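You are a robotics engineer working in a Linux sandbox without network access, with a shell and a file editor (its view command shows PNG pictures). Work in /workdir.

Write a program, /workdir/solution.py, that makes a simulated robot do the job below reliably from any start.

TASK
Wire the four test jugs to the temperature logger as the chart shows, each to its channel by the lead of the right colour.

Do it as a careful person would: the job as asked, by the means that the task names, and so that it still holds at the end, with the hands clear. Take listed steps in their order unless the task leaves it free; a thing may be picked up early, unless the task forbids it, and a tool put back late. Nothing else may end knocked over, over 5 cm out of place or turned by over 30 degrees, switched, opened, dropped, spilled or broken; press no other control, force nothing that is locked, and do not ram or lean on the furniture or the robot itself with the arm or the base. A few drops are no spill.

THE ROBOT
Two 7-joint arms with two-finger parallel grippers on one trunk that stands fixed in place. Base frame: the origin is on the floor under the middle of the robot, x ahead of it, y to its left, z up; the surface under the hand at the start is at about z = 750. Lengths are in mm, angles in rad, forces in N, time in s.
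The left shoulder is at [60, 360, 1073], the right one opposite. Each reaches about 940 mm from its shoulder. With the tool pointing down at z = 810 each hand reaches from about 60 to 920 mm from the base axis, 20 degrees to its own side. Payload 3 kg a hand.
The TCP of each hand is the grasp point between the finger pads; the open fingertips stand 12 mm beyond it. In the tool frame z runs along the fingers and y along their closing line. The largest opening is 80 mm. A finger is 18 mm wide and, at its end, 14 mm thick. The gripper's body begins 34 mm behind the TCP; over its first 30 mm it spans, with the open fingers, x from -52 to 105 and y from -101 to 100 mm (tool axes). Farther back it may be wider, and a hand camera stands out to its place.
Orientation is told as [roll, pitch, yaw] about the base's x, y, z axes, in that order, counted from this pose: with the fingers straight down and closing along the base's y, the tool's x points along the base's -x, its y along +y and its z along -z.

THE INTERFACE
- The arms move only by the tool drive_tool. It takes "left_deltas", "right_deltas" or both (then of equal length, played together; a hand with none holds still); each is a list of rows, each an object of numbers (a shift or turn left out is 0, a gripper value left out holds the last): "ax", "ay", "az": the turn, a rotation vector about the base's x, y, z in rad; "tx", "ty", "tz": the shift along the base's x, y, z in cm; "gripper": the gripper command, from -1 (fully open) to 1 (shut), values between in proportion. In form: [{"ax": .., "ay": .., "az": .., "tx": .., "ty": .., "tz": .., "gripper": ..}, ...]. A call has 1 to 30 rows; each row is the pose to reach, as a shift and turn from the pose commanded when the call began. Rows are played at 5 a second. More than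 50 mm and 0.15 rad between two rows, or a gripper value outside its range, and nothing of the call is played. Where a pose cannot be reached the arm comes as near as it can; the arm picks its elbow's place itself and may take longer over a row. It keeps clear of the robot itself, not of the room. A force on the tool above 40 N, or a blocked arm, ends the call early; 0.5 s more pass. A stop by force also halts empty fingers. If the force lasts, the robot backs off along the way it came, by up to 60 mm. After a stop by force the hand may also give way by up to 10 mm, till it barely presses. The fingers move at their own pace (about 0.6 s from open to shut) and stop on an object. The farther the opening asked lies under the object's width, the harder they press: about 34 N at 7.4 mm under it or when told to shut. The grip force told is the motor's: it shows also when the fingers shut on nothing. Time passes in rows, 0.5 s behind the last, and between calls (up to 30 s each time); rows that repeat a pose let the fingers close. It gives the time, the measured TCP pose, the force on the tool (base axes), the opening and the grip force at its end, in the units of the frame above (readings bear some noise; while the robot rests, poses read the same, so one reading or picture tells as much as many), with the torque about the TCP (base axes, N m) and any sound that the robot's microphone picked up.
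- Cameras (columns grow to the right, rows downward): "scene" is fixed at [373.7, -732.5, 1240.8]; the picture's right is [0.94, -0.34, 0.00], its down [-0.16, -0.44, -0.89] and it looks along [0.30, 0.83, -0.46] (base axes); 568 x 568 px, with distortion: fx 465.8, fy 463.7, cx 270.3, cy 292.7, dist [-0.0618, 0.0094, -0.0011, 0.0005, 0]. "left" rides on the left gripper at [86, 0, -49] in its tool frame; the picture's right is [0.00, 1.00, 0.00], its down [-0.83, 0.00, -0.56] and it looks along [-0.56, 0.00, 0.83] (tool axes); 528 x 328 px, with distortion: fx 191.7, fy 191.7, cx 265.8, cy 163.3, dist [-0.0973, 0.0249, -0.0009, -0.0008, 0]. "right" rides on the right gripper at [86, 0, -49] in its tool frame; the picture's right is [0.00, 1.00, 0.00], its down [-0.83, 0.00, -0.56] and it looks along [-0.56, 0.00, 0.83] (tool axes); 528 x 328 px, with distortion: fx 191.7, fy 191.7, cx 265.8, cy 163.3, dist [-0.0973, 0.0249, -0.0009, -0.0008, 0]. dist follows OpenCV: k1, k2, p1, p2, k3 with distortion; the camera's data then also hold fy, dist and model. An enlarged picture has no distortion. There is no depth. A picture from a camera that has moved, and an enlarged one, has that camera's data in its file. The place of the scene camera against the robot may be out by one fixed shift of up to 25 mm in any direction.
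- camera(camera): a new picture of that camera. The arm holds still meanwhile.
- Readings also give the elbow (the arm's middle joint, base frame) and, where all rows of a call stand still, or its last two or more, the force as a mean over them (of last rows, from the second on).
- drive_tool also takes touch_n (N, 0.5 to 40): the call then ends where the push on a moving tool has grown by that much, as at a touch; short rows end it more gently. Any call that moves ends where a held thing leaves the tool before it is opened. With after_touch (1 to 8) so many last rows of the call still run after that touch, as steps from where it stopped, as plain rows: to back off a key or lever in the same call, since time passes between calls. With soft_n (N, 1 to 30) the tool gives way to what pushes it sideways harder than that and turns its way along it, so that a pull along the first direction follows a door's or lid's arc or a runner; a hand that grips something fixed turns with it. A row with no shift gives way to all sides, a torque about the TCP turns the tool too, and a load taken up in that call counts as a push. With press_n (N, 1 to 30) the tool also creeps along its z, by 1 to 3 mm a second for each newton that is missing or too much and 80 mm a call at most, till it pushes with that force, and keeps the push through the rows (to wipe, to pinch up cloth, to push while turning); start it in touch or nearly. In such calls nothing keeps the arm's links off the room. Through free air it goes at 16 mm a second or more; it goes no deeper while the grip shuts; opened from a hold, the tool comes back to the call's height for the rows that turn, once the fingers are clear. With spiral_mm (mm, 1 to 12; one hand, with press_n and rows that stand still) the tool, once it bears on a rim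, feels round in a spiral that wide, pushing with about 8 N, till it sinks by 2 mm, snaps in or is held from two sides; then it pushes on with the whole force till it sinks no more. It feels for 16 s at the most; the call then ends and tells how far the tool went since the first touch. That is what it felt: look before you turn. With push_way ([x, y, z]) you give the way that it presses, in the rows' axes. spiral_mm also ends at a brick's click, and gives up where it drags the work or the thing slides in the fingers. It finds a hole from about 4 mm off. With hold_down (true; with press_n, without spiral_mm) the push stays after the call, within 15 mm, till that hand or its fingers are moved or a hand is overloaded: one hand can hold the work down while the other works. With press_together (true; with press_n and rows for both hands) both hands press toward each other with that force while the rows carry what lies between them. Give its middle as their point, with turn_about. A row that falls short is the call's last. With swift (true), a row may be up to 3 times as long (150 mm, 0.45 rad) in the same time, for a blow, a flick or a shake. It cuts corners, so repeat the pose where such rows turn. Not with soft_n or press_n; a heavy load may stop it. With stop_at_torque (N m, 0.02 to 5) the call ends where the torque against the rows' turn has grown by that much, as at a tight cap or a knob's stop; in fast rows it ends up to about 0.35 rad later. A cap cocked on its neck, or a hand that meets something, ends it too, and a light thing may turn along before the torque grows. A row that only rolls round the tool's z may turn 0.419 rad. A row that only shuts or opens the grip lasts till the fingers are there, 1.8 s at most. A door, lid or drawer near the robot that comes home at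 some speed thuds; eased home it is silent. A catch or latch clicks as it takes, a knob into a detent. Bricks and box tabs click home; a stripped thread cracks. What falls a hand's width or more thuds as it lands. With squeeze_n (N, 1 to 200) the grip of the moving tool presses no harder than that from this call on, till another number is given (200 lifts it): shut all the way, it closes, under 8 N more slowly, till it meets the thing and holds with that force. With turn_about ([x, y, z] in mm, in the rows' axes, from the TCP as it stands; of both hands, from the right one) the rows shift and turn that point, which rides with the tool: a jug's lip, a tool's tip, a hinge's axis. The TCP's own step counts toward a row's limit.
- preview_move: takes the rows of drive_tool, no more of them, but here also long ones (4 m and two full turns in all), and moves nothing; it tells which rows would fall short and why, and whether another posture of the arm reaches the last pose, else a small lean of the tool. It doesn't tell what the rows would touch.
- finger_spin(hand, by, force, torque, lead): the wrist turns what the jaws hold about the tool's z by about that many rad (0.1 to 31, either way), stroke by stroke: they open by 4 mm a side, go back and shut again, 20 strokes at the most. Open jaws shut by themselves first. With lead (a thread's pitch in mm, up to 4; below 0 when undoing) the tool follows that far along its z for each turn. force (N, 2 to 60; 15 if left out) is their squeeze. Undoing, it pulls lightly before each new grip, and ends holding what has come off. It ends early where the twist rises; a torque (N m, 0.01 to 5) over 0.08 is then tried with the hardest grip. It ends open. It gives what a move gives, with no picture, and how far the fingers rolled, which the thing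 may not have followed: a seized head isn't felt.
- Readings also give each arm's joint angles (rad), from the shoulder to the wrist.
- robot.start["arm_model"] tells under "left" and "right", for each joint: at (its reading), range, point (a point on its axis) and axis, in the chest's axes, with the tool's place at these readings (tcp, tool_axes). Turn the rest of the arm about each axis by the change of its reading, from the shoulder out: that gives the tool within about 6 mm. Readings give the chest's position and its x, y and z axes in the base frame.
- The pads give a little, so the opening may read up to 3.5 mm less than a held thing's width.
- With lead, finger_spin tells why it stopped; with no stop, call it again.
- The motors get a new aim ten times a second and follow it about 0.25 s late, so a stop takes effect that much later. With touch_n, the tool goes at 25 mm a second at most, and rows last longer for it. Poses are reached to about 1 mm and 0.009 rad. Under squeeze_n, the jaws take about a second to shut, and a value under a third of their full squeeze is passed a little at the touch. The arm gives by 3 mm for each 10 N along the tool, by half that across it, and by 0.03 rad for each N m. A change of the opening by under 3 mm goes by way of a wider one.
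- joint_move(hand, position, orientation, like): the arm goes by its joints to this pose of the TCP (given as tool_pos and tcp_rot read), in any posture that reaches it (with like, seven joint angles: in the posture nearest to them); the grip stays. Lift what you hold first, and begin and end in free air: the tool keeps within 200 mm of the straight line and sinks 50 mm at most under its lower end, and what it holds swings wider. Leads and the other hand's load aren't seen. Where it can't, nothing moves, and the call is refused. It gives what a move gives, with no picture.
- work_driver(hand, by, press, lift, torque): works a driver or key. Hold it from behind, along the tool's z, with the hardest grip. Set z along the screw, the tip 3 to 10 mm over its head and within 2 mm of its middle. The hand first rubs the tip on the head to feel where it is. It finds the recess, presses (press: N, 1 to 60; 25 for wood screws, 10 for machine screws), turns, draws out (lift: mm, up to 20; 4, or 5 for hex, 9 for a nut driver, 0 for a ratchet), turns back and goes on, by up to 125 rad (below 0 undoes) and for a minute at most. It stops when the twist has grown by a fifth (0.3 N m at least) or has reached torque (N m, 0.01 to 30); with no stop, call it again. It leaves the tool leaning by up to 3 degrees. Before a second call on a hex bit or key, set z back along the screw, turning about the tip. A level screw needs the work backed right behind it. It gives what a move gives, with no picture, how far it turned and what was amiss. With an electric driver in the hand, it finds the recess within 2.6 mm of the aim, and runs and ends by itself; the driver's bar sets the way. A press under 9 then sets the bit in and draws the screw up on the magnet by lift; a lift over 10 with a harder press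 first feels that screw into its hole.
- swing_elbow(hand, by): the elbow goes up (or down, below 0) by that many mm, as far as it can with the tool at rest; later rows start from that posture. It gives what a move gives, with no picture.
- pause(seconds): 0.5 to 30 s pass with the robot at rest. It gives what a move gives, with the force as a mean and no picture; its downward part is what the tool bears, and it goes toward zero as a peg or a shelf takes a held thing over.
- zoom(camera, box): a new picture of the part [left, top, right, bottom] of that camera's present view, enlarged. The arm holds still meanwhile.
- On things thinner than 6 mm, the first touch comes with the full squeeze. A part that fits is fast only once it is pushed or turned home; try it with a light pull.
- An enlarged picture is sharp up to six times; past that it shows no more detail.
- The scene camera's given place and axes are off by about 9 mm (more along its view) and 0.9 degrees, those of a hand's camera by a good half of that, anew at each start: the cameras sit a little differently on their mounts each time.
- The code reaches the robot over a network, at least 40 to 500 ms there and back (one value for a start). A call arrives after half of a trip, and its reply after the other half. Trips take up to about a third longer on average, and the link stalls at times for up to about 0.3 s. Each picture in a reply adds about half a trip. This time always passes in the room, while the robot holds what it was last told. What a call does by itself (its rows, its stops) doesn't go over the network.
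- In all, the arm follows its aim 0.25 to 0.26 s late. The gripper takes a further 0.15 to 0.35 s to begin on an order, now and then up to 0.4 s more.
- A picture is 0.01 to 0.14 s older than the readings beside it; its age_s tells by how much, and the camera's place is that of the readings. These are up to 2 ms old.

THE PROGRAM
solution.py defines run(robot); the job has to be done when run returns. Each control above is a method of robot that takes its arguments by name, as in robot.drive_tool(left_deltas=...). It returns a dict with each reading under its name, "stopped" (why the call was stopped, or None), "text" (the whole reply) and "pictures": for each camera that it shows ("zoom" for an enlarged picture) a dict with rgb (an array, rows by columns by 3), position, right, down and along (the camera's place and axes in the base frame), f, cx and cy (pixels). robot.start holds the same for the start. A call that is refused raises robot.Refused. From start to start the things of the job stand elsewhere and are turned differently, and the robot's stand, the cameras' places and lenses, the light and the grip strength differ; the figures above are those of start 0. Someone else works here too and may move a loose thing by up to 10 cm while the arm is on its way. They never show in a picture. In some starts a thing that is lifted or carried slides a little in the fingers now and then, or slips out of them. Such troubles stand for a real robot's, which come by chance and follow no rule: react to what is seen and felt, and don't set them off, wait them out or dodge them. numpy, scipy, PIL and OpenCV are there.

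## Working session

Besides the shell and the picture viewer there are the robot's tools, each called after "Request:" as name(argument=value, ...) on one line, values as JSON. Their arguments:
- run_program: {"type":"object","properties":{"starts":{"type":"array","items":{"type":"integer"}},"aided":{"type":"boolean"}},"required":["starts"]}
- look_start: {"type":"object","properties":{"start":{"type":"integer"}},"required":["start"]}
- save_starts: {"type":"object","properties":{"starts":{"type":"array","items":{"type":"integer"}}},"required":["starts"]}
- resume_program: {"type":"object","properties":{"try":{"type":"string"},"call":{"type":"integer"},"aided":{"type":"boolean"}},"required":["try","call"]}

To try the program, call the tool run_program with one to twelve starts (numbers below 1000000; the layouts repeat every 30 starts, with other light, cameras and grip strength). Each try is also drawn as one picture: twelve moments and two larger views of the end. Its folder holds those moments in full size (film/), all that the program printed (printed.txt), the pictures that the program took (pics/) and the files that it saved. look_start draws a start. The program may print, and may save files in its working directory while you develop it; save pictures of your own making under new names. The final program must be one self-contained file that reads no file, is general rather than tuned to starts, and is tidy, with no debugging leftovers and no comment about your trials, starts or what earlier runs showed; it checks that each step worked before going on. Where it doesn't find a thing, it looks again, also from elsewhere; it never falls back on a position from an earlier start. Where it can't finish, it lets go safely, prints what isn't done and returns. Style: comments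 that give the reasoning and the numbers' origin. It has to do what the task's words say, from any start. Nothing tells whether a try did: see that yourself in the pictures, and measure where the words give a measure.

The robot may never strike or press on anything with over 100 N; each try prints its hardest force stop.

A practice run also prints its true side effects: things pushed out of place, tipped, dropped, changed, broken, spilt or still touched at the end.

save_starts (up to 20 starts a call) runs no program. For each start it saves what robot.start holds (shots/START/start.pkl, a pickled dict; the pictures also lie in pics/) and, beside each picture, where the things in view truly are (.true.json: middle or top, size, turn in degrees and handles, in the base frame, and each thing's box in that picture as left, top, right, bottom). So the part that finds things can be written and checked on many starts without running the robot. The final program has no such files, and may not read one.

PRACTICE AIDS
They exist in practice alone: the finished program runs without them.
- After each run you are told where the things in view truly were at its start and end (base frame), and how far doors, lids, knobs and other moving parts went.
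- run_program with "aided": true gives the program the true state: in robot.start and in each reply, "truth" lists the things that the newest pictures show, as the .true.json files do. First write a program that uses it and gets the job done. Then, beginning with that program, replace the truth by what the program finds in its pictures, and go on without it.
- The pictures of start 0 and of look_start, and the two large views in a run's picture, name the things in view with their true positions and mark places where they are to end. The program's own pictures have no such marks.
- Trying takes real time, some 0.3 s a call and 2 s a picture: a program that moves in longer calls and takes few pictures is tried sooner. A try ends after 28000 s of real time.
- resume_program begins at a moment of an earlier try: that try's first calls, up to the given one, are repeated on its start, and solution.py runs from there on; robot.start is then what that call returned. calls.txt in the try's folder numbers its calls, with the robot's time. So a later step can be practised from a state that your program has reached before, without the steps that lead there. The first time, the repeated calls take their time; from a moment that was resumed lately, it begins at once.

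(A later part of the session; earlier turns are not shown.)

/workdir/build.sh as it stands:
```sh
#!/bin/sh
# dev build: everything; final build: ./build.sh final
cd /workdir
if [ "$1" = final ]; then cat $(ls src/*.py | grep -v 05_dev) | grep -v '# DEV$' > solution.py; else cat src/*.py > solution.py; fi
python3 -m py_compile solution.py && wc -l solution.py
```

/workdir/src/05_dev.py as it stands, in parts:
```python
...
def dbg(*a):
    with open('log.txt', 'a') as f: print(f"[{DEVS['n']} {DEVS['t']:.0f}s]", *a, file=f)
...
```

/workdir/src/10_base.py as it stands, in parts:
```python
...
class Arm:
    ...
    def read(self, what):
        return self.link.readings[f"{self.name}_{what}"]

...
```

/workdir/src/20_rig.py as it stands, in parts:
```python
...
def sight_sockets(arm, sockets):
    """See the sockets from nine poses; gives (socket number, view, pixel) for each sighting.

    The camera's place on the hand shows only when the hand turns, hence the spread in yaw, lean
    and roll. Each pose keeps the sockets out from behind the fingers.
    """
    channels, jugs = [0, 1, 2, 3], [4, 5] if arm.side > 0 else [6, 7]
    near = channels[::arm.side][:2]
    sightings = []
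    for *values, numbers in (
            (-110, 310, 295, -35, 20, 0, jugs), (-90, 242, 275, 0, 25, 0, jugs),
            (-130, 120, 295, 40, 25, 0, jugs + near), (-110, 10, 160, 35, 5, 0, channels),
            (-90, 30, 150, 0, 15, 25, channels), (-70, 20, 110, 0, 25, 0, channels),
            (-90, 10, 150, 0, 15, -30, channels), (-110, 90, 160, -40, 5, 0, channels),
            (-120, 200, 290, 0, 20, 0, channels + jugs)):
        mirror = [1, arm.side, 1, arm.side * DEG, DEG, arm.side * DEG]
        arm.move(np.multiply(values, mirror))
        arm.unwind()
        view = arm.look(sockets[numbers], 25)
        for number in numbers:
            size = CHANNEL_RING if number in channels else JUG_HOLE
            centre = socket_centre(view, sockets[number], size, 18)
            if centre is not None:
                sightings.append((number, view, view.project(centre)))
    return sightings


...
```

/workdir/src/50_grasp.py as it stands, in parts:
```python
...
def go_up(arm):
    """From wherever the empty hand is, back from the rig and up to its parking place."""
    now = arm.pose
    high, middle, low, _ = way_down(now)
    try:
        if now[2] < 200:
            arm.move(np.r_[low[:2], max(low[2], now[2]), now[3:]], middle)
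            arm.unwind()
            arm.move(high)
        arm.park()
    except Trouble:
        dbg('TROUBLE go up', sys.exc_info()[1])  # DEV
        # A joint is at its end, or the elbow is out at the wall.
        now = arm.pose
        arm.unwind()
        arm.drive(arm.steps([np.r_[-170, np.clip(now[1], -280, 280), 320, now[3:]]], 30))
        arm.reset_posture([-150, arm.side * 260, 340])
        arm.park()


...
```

```bash
cd /workdir && cat src/40_plug.py; cat dev/sum.py; cat dev/ov.py; ls runs | tail -20
```

```text
# ---------------------------------------------------------------------------- seeing plugs

# A plug, measured in close-ups, along its axis from the middle of its coloured body: a black
# cone that relieves the cable, the body, and a steel pin.
RELIEF_END, BODY_END, PIN_END = -29.0, 17.0, 47.0
BODY_RADIUS, PIN_RADIUS, CABLE_RADIUS = 7.5, 3.0, 2.0
BODY, RELIEF, PIN = range(3)


class Plug:
    """A plug as seen: state is [x, y, z, yaw, pitch]; match is 0 to 1, about 0.7 when clear."""

    def __init__(self, colour, state, match=0.0, matchers=()):
        self.colour, self.state = colour, np.asarray(state, float)
        self.match, self.matchers = match, matchers
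        self.place, self.yaw, self.pitch = self.state[:3], wrap(state[3]), state[4]
        self.axis = heading(self.yaw, self.pitch)

    def at(self, distance):
        return self.place + distance * self.axis
    def __repr__(self): return f'<{self.colour} {self.place.round(1)} {self.yaw / DEG:.0f} {self.pitch / DEG:.1f} m{self.match:.2f}>'  # DEV


def plug_outline():
    """Parts, points and outward normals of a plug's outline.

    Coordinates are along the axis, across the view, and towards a camera behind the point.
    """
    rows = []
    for part, first, last, count in ((BODY, (-15, BODY_RADIUS), (15, BODY_RADIUS), 8),
                                     (BODY, (-36, CABLE_RADIUS), (-32, CABLE_RADIUS), 2),
                                     (RELIEF, (-28, 2.9), (-20, 4.1), 4),
                                     (PIN, (24, PIN_RADIUS), (44, PIN_RADIUS), 4)):
        rows += [(part, along, side * radius, 0, 0, side, 0)
                 for along, radius in np.linspace(first, last, count) for side in (-1, 1)]
    for part, along, radius, way, count in ((BODY, -16.2, 7.2, -1, 8), (BODY, 16.8, 7.3, 1, 8),
                                            (RELIEF, -17, 4.5, 1, 6), (PIN, 46, 2.5, 1, 3)):
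        for angle in np.linspace(-1, 1, count):
            across, out = np.sin(angle), way * np.cos(angle)
            rows.append((part, along, radius * across, radius * out, out, across, out))
    rows = np.array(rows)
    return rows[:, 0].astype(int), rows[:, 1:4], rows[:, 4:]


OUTLINE = plug_outline()


def lead_likeness(rgb, colour):
    """A picture in which that lead stands about 1 above the table and the other leads."""
    if colour == "white":
        return np.log(np.min(rgb, -1) + 20.0)
    return np.clip(hue_strength(rgb, colour), 0, 0.5) / 0.5


class OutlineMatcher:
    """Tells how well plug poses agree with the edges in one picture."""

    def __init__(self, view, colour):
        self.view, self.blurred = view, {}
        rgb = view.rgb.astype(np.float32)
        blackness = -2 * np.log(np.minimum(rgb.max(2), np.median(rgb.max(2))) + 20)
        table = 2 * np.clip(hue_strength(rgb, "green"), 0, 0.4)     # green even in a shadow
        self.parts = np.dstack([lead_likeness(rgb, colour), blackness - table,
                                lead_likeness(rgb, "white") - table]).astype(np.float32)

    def match(self, states, gap):
        """The mean step from gap mm inside to gap mm outside the outline, for each state."""
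        parts, points, normals = OUTLINE
        view = self.view
        to_camera = view.place - states[:, :3]
        if gap not in self.blurred:
            pixels = gap * view.f / np.median(-to_camera @ view.axes[:, 2])
            self.blurred[gap] = cv2.GaussianBlur(self.parts, (0, 0), np.clip(0.7 * pixels, 0.5, 12))
        axis = heading(states[:, 3], states[:, 4]).T
        across = unit(np.cross(axis, to_camera))
        frames = np.stack([axis, across, np.cross(across, axis)], 1)
        camera = np.einsum("nij,nj->ni", frames, to_camera)
        stretch = np.ones((len(states), len(parts), 3))
        stretch[..., 2] = np.sign(points[:, 0] - camera[:, :1])
        # From close by, the grazing rays show a cylinder wider than its diameter.
        stretch[..., 1] += (points[:, 2] == 0) * (points[:, 1] / camera[:, 2:]) ** 2 / 2
        levels = []
        for offset in (-gap, gap):
            spots = states[:, None, :3] + ((points + offset * normals) * stretch) @ frames
            pixels = view.project(spots).astype(np.float32)
            sampled = cv2.remap(self.blurred[gap], pixels, None, cv2.INTER_LINEAR,
                                borderMode=cv2.BORDER_REPLICATE)
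            levels.append(sampled[:, np.arange(len(parts)), parts])
        return np.tanh(2 * np.maximum(levels[0] - levels[1], -0.1)).mean(1)


def fit_plug(matchers, guess, spread, gaps):
    """The best pose near guess, by sampling and resampling round the best, coarse to fine.

    spread says how far off guess may be: along, across and up in mm, yaw and pitch in degrees.
    A slight pull towards it decides what the pictures leave open.
    """
    scale = np.diag(np.multiply(spread, [1, 1, 1, DEG, DEG]))
    scale[:3, :3] = Rotation.from_euler("z", guess.yaw).apply(scale[:3, :3])
    random = np.random.default_rng(0)
    mean, scatter = np.zeros(5), np.eye(5)
    for gap in np.repeat(gaps, 8):
        tries = random.multivariate_normal(mean, scatter, 500)
        merit = np.mean([m.match(guess.state + tries @ scale, gap) for m in matchers], 0)
        best = tries[np.argsort(merit - 0.003 * (tries ** 2).sum(1))[-50:]]
        scatter = 0.8 * (best - mean).T @ (best - mean) / len(best) + 0.3 * scatter
        mean = best.mean(0)
    state = guess.state + mean @ scale
    return Plug(guess.colour, state, matchers[-1].match(state[None], 1.0)[0], matchers)


def level_grid(low, high, step, height):
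    """Points of a level patch between two corners, indexed [x, y]."""
    x, y = np.meshgrid(*(np.arange(a, b, step) for a, b in zip(low[:2], high[:2])), indexing="ij")
    return np.dstack([x, y, np.full(x.shape, height)])


def find_plugs(view, colour, low, high):
    """The plugs of that colour that lie between two corners, the clearest first."""
    grid = level_grid(low, high, 2.0, BODY_RADIUS)
    shown = view.shows(grid)
    if not shown.any():
        return []
    likeness = lead_likeness(view.sample(grid), colour)
    # Only a body, not a cable, is still there after 4 mm are taken off all round.
    thick = cv2.erode(likeness, cv2.getStructuringElement(cv2.MORPH_ELLIPSE, (5, 5)))
    spots = grid[shown & (thick > np.percentile(likeness[shown], 30) + 0.4)]
    if not len(spots):
        return []
    matcher = OutlineMatcher(view, colour)
    states = np.array([np.c_[spots, np.tile([yaw, 0], (len(spots), 1))]
                       for yaw in np.arange(0, 360, 10) * DEG])
    matches = np.concatenate([matcher.match(group, 2.0) for group in states])
    states, plugs = states.reshape(-1, 5), []
    while matches.max() > 0.25 and len(plugs) < 4:
        guess = Plug(colour, states[matches.argmax()])
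        plugs.append(fit_plug([matcher], guess, [2, 2, 0.7, 6, 2], (1.6, 1.0)))
        matches[np.linalg.norm(states[:, :3] - guess.place, axis=1) < 25] = 0
    return sorted(plugs, key=lambda plug: -plug.match)


# The free strip of table in front of the rig ends at the front edge, and on the left at a wall.
TABLE_EDGE, TABLE_END = -270.0, 570.0


class Overview:
    """A picture of part of the table from above, and a map of what lies there."""

    LOW, HIGH = np.array([TABLE_EDGE - 60, -TABLE_END]), np.array([0.0, TABLE_END])

    def __init__(self, view):
        self.view = view
        grid = level_grid(self.LOW, self.HIGH, 1.0, 6.0)
        rgb = cv2.GaussianBlur(view.sample(grid), (0, 0), 0.7)
        # Glare on the mat is pale too, but it is broad and keeps some of the green.
        white, green = lead_likeness(rgb, "white"), hue_strength(rgb, "green")
        ground = cv2.morphologyEx(white, cv2.MORPH_OPEN, np.ones((21, 21)))
        self.taken = (green < -0.06) | ((white - ground > 0.25) & (green < 0.2))
        self.table = view.shows(grid) & (grid[..., 0] > TABLE_EDGE + 5)

    def plugs(self, colour):
        return [plug for plug in find_plugs(self.view, colour, self.LOW, self.HIGH - [15, 0])
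                if plug.match > 0.47]

    def room_beside(self, plug, edge_counts):
        """A function that gives the distance from points to the nearest thing but that plug."""
        free = ~self.taken & self.table if edge_counts else ~(self.taken & self.table)
        free = free.astype(np.uint8)
        for first, last, radius in ((-12, 12, 10), (RELIEF_END, PIN_END, 6)):
            ends = [np.round(plug.at(d)[:2] - self.LOW).astype(int)[::-1] for d in (first, last)]
            cv2.line(free, *(end.tolist() for end in ends), 1, 2 * radius)
        distance = cv2.distanceTransform(free, cv2.DIST_L2, 3)
        return lambda points: ndimage.map_coordinates(
            distance, np.moveaxis(points[..., :2] - self.LOW, -1, 0), order=1)
import sys,re,glob
# one line per start: steps taken
for d in sorted(glob.glob(f'/workdir/runs/{sys.argv[1]}'+('' if '_' in sys.argv[1] else '_*')),key=lambda d:int(d.split('start')[1])):
    o=[]
    for l in open(d+'/log.txt'):
        m=re.match(r'\[(\d+) (\d+)s\] (\S+) ?(.*)',l)
        if not m: continue
        n,t,k,r=m.groups()
        if k=='find': w=r.split(); o.append(f' {w[1]}{w[2][0]}'+('' if w[3]=='None' else w[3])+('?' if '[] true' in r else ''))
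        elif k=='width': w=float(r); o.append('e' if 29<w<37 else 's' if 10<w<17 else f'(w{w})')
        elif k=='SPIRAL': o.append('@')
        elif k=='push' and r.startswith('40'): o.append('+' if r.endswith('True') else '-')
        elif k=='TROUBLE': o.append(f'[!{n} {" ".join(r.split()[2:])[:38]}]')
        elif k=='preview': o.append('p')
        elif k=='tug': o.append('T')
        elif k=='inspect':
            x=re.search(r'\[\s*(\S+).*?\] (\S+)',r); 
            if abs(float(x[1]))>1.5 or float(x[2])<.5: o.append(f' I{r.split()[1]}({x[1]},{x[2]})')
    print(d.split('start')[1]+':',''.join(o))
import sys; sys.path.insert(0,'/workdir/dev')
from env import *
# usage: ov.py run tag cols scale [n0 n1]
a=sys.argv; V=views(a[1],None if a[2]=='all' else a[2])
if len(a)>5: V=[v for v in V if int(a[5])<=v.n<=int(a[6])]
mont([bgr(v) for v in V],'/workdir/v/'+(a[7] if len(a)>7 else 'a')+'.png',int(a[3]),float(a[4]),[f"{v.n} {v.d['hand'][0]}" for v in V]); print(len(V))
009_start1
009_start25
009_start5
010_start25
011_start10
011_start14
011_start15
011_start2
011_start25
011_start3
011_start4
011_start5
011_start6
011_start7
012_start10
012_start15
012_start3
012_start4
012_start6
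012_start7
```

```bash
cd /workdir && sed -i 's/job.fill_all(job.order())/job.fill_all(job.prepare())/' src/60_job.py && python3 - <<'E'
import re
p='src/20_rig.py'; s=open(p).read()
s=s.replace("(-130, 330, 295, -40, 25, 0, jugs)","(-110, 310, 295, -35, 20, 0, jugs)")
open(p,'w').write(s)
p='src/50_grasp.py'; s=open(p).read()
s=s.replace("""    except Trouble as trouble:  # DEV
        dbg('TROUBLE go up', trouble)  # DEV
""","""    except Trouble:
        dbg('TROUBLE go up', sys.exc_info()[1])  # DEV
""")
open(p,'w').write(s)
E
./build.sh
```

```text
1218 solution.py
```

Request:
run_program(starts=[3,4,6,7,10,15], aided=true)

```text
start 3: the program ran to its end; ended at 691 s after 509 calls; force stops 1, the hardest at 40 N; side effects: none; picture: runs/013_start3/film.png
truly, at the start (base frame, mm): yellow lead middle [575.0, -144.0, 753.0]; yellow plug middle [580.0, 133.0, 757.0], turned 180.0 degrees; yellow plug middle [568.0, -420.0, 757.0], turned 178.0 degrees; white lead middle [559.0, 22.0, 753.0]; white plug middle [555.0, 299.0, 757.0], turned -173.0 degrees; white plug middle [563.0, -255.0, 757.0], turned 179.0 degrees; red lead middle [410.0, -101.0, 753.0]; red plug middle [404.0, 176.0, 757.0], turned -178.0 degrees; red plug middle [413.0, -377.0, 757.0], turned -180.0 degrees; blue lead middle [521.0, 0.0, 753.0]; blue plug middle [514.0, 277.0, 757.0], turned -178.0 degrees; blue plug middle [525.0, -277.0, 757.0], turned -180.0 degrees
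truly, at the end (base frame, mm): yellow lead middle [529.0, 124.0, 837.0]; yellow plug middle [637.0, 250.0, 967.0], turned 89.0 degrees; yellow plug middle [637.0, -25.0, 793.0], turned -92.0 degrees; white lead middle [520.0, 72.0, 830.0]; white plug middle [637.0, 135.0, 967.0], turned 89.0 degrees; white plug middle [637.0, 25.0, 793.0], turned -90.0 degrees; red lead middle [516.0, -210.0, 828.0]; red plug middle [637.0, -125.0, 793.0], turned 90.0 degrees; red plug middle [637.0, -235.0, 967.0], turned -91.0 degrees; blue lead middle [520.0, -218.0, 842.0]; blue plug middle [637.0, -75.0, 793.0], turned 123.0 degrees; blue plug middle [637.0, -350.0, 967.0], turned -90.0 degrees; large steel spring middle [505.0, -620.0, 766.0], turned -90.0 degrees; white pump bellows middle [495.0, -700.0, 770.0], turned -90.0 degrees; marker pen middle [875.0, -490.0, 759.0], turned -70.0 degrees

start 4: the program ran to its end; ended at 675 s after 380 calls; force stops 0; side effects: none; picture: runs/013_start4/film.png
truly, at the start (base frame, mm): yellow lead middle [607.0, -148.0, 753.0]; yellow plug middle [560.0, 125.0, 757.0], turned -170.0 degrees; yellow plug middle [652.0, -422.0, 757.0], turned -171.0 degrees; white lead middle [678.0, 54.0, 753.0]; white plug middle [687.0, 331.0, 757.0], turned -176.0 degrees; white plug middle [669.0, -223.0, 757.0], turned 176.0 degrees; red lead middle [516.0, -106.0, 753.0]; red plug middle [519.0, 171.0, 757.0], turned 180.0 degrees; red plug middle [511.0, -383.0, 757.0], turned 178.0 degrees; blue lead middle [575.0, 32.0, 754.0]; blue plug middle [578.0, 304.0, 757.0], turned -174.0 degrees; blue plug middle [470.0, -212.0, 757.0], turned 139.0 degrees
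truly, at the end (base frame, mm): yellow lead middle [618.0, 122.0, 847.0]; yellow plug middle [737.0, 250.0, 967.0], turned 90.0 degrees; yellow plug middle [737.0, -25.0, 793.0], turned 91.0 degrees; white lead middle [632.0, 57.0, 831.0]; white plug middle [737.0, 135.0, 967.0], turned -90.0 degrees; white plug middle [737.0, 25.0, 793.0], turned 111.0 degrees; red lead middle [616.0, -210.0, 829.0]; red plug middle [737.0, -125.0, 793.0], turned 93.0 degrees; red plug middle [737.0, -235.0, 967.0], turned -91.0 degrees; blue lead middle [620.0, -221.0, 843.0]; blue plug middle [737.0, -75.0, 793.0], turned 94.0 degrees; blue plug middle [737.0, -350.0, 967.0], turned -90.0 degrees; large steel spring middle [605.0, -620.0, 766.0], turned -90.0 degrees; white pump bellows middle [595.0, -700.0, 770.0], turned -90.0 degrees; marker pen middle [975.0, -490.0, 759.0], turned -70.0 degrees

start 6: the program ran to its end; ended at 679 s after 468 calls; force stops 1, the hardest at 40 N; side effects: none; picture: runs/013_start6/film.png
truly, at the start (base frame, mm): yellow lead middle [479.0, 89.0, 753.0]; yellow plug middle [480.0, 366.0, 757.0], turned -180.0 degrees; yellow plug middle [476.0, -188.0, 757.0], turned 179.0 degrees; white lead middle [539.0, -64.0, 753.0]; white plug middle [410.0, 166.0, 758.0], turned 64.0 degrees; white plug middle [563.0, -334.0, 758.0], turned 47.0 degrees; red lead middle [434.0, 105.0, 753.0]; red plug middle [442.0, 382.0, 758.0], turned -8.0 degrees; red plug middle [426.0, -171.0, 758.0], turned 11.0 degrees; blue lead middle [597.0, 60.0, 753.0]; blue plug middle [591.0, 336.0, 757.0], turned 2.0 degrees; blue plug middle [581.0, -214.0, 757.0], turned -12.0 degrees
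truly, at the end (base frame, mm): yellow lead middle [520.0, 222.0, 843.0]; yellow plug middle [637.0, 350.0, 967.0], turned 90.0 degrees; yellow plug middle [637.0, 75.0, 793.0], turned 94.0 degrees; white lead middle [522.0, 212.0, 838.0]; white plug middle [637.0, 235.0, 967.0], turned -94.0 degrees; white plug middle [637.0, 125.0, 793.0], turned -92.0 degrees; red lead middle [516.0, -110.0, 828.0]; red plug middle [637.0, -25.0, 793.0], turned -90.0 degrees; red plug middle [637.0, -135.0, 967.0], turned -93.0 degrees; blue lead middle [520.0, -118.0, 843.0]; blue plug middle [637.0, 25.0, 793.0], turned -91.0 degrees; blue plug middle [637.0, -250.0, 967.0], turned -90.0 degrees; large steel spring middle [505.0, -520.0, 766.0], turned -90.0 degrees; white pump bellows middle [495.0, -600.0, 770.0], turned -90.0 degrees; marker pen middle [875.0, -390.0, 759.0], turned -70.0 degrees

start 7: the program ran to its end; ended at 574 s after 403 calls; force stops 0; side effects: none; picture: runs/013_start7/film.png
truly, at the start (base frame, mm): yellow lead middle [622.0, -99.0, 755.0]; yellow plug middle [491.0, 132.0, 757.0], turned -130.0 degrees; yellow plug middle [668.0, -370.0, 757.0], turned -173.0 degrees; white lead middle [644.0, -103.0, 753.0]; white plug middle [667.0, 173.0, 757.0], turned -10.0 degrees; white plug middle [621.0, -378.0, 757.0], turned 12.0 degrees; red lead middle [554.0, 99.0, 754.0]; red plug middle [588.0, 373.0, 757.0], turned 177.0 degrees; red plug middle [513.0, -173.0, 757.0], turned 171.0 degrees; blue lead middle [556.0, 1.0, 757.0]; blue plug middle [537.0, 275.0, 757.0], turned -170.0 degrees; blue plug middle [578.0, -271.0, 757.0], turned -161.0 degrees
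truly, at the end (base frame, mm): yellow lead middle [624.0, 139.0, 870.0]; yellow plug middle [737.0, 300.0, 967.0], turned 87.0 degrees; yellow plug middle [737.0, 25.0, 793.0], turned -91.0 degrees; white lead middle [628.0, 78.0, 860.0]; white plug middle [737.0, 185.0, 967.0], turned -91.0 degrees; white plug middle [737.0, 75.0, 793.0], turned 91.0 degrees; red lead middle [634.0, -65.0, 860.0]; red plug middle [737.0, -75.0, 793.0], turned -90.0 degrees; red plug middle [737.0, -185.0, 967.0], turned 90.0 degrees; blue lead middle [615.0, -148.0, 877.0]; blue plug middle [737.0, -25.0, 793.0], turned 90.0 degrees; blue plug middle [737.0, -300.0, 967.0], turned -90.0 degrees; large steel spring middle [605.0, -570.0, 766.0], turned -90.0 degrees; white pump bellows middle [595.0, -650.0, 770.0], turned -90.0 degrees; marker pen middle [975.0, -440.0, 759.0], turned -70.0 degrees

start 10: the program ran to its end; ended at 683 s after 457 calls; force stops 0; side effects: none; picture: runs/013_start10/film.png
truly, at the start (base frame, mm): yellow lead middle [567.0, 66.0, 753.0]; yellow plug middle [570.0, 342.0, 757.0], turned 171.0 degrees; yellow plug middle [568.0, -209.0, 757.0], turned 179.0 degrees; white lead middle [681.0, 27.0, 753.0]; white plug middle [687.0, 304.0, 757.0], turned -3.0 degrees; white plug middle [675.0, -250.0, 757.0], turned -1.0 degrees; red lead middle [561.0, 185.0, 754.0]; red plug middle [624.0, 452.0, 757.0], turned 172.0 degrees; red plug middle [530.0, -83.0, 757.0], turned -170.0 degrees; blue lead middle [636.0, 66.0, 754.0]; blue plug middle [707.0, 331.0, 758.0], turned 23.0 degrees; blue plug middle [616.0, -208.0, 757.0], turned 1.0 degrees
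truly, at the end (base frame, mm): yellow lead middle [626.0, 194.0, 854.0]; yellow plug middle [737.0, 350.0, 967.0], turned 90.0 degrees; yellow plug middle [737.0, 75.0, 793.0], turned -91.0 degrees; white lead middle [624.0, 177.0, 830.0]; white plug middle [737.0, 235.0, 967.0], turned -91.0 degrees; white plug middle [737.0, 125.0, 793.0], turned 92.0 degrees; red lead middle [620.0, -27.0, 857.0]; red plug middle [737.0, -25.0, 793.0], turned 111.0 degrees; red plug middle [737.0, -135.0, 967.0], turned -93.0 degrees; blue lead middle [623.0, -123.0, 836.0]; blue plug middle [736.0, 25.0, 793.0], turned 93.0 degrees; blue plug middle [737.0, -250.0, 967.0], turned -90.0 degrees; large steel spring middle [605.0, -520.0, 766.0], turned -90.0 degrees; white pump bellows middle [595.0, -600.0, 770.0], turned -90.0 degrees; marker pen middle [975.0, -390.0, 759.0], turned -70.0 degrees

start 15: the program ran to its end; ended at 613 s after 399 calls; force stops 0; side effects: none; picture: runs/013_start15/film.png
truly, at the start (base frame, mm): yellow lead middle [569.0, -9.0, 753.0]; yellow plug middle [569.0, 267.0, 757.0], turned -180.0 degrees; yellow plug middle [566.0, -286.0, 757.0], turned 179.0 degrees; white lead middle [660.0, 63.0, 754.0]; white plug middle [649.0, 339.0, 757.0], turned -179.0 degrees; white plug middle [717.0, -206.0, 766.0], turned -171.0 degrees; red lead middle [516.0, 34.0, 753.0]; red plug middle [529.0, 311.0, 757.0], turned 178.0 degrees; red plug middle [502.0, -243.0, 757.0], turned 176.0 degrees; blue lead middle [690.0, -43.0, 753.0]; blue plug middle [680.0, 226.0, 757.0], turned 18.0 degrees; blue plug middle [642.0, -310.0, 757.0], turned -1.0 degrees; large steel spring middle [605.0, -570.0, 766.0], turned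 -90.0 degrees
truly, at the end (base frame, mm): yellow lead middle [619.0, 159.0, 854.0]; yellow plug middle [737.0, 300.0, 967.0], turned 91.0 degrees; yellow plug middle [737.0, 25.0, 793.0], turned 92.0 degrees; white lead middle [648.0, 23.0, 840.0]; white plug middle [737.0, 185.0, 967.0], turned -129.0 degrees; white plug middle [679.0, -210.0, 829.0], turned 153.0 degrees; red lead middle [602.0, -155.0, 844.0]; red plug middle [737.0, -75.0, 793.0], turned 90.0 degrees; red plug middle [737.0, -185.0, 967.0], turned -91.0 degrees; blue lead middle [643.0, -155.0, 835.0]; blue plug middle [737.0, -25.0, 793.0], turned -90.0 degrees; blue plug middle [737.0, -300.0, 967.0], turned -91.0 degrees; large steel spring middle [605.0, -570.0, 766.0], turned -90.0 degrees; white pump bellows middle [595.0, -650.0, 770.0], turned -90.0 degrees; marker pen middle [975.0, -440.0, 759.0], turned -70.0 degrees
```

```bash
cd /workdir && python3 dev/sum.py 013; grep -h -i -E "stopped|blocked" runs/013_start{3,6}/trace.txt | grep -v touch | cut -c1-330
```

```text
3:  2re 2rs+ 1re 1re 1rpe 1rs+ 3le 3ls+ 4le 4ls+ Ale Ale Al Ble Bls+ Drs Dr Cre Crs+ Ale Als+ Drs+ I2(2.16,0.7) I1(2.02,0.67) I4(2.18,0.73) I3(1.9,0.71)
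4:  Dre Dr 1re 1rs+ 2re 2rs+ 3ls+ 4ls+ Als Al Ble Bls+ Drs Dr Crs+ Drs+ Als+
6:  Ble Bl 3le 3ls+ 1re 1rs+ 2rs+ 4le 4ls@+ Dre Dre Dr Crs+ Als Al Ble Bls@+ Drs+ Als+
7:  Ale Al 1r[!78 the plug is no longer where it was see] 1rs+ 2re 2rs+ 3ls+ 4ls+ Ale Al Bl(w0.3)[!220 the fingers did not close on the plug] Ble Bls+ Drs Dr Cre Crs+ Drs+ Als+
10:  1re 1rs+ 3le 3ls+ 4ls+ 2rs+ Drs Dr Cre Crs+ Als Als Als Als Als Al Ble Bls+ Als+ Drs+
15:  1r[!59 no hand can get at the plug] 1r[!60 no hand can get at the plug] 1r[!61 no hand can get at the plug] 1r[!62 no hand can get at the plug] 3le 3lpe 3ls+ 2rs@+ 4le 4ls+ Als Al Ble Bls+ Dre Dre Dr Cre Crs+ Drs+ Als+ I1(-4.8,0.13)
```

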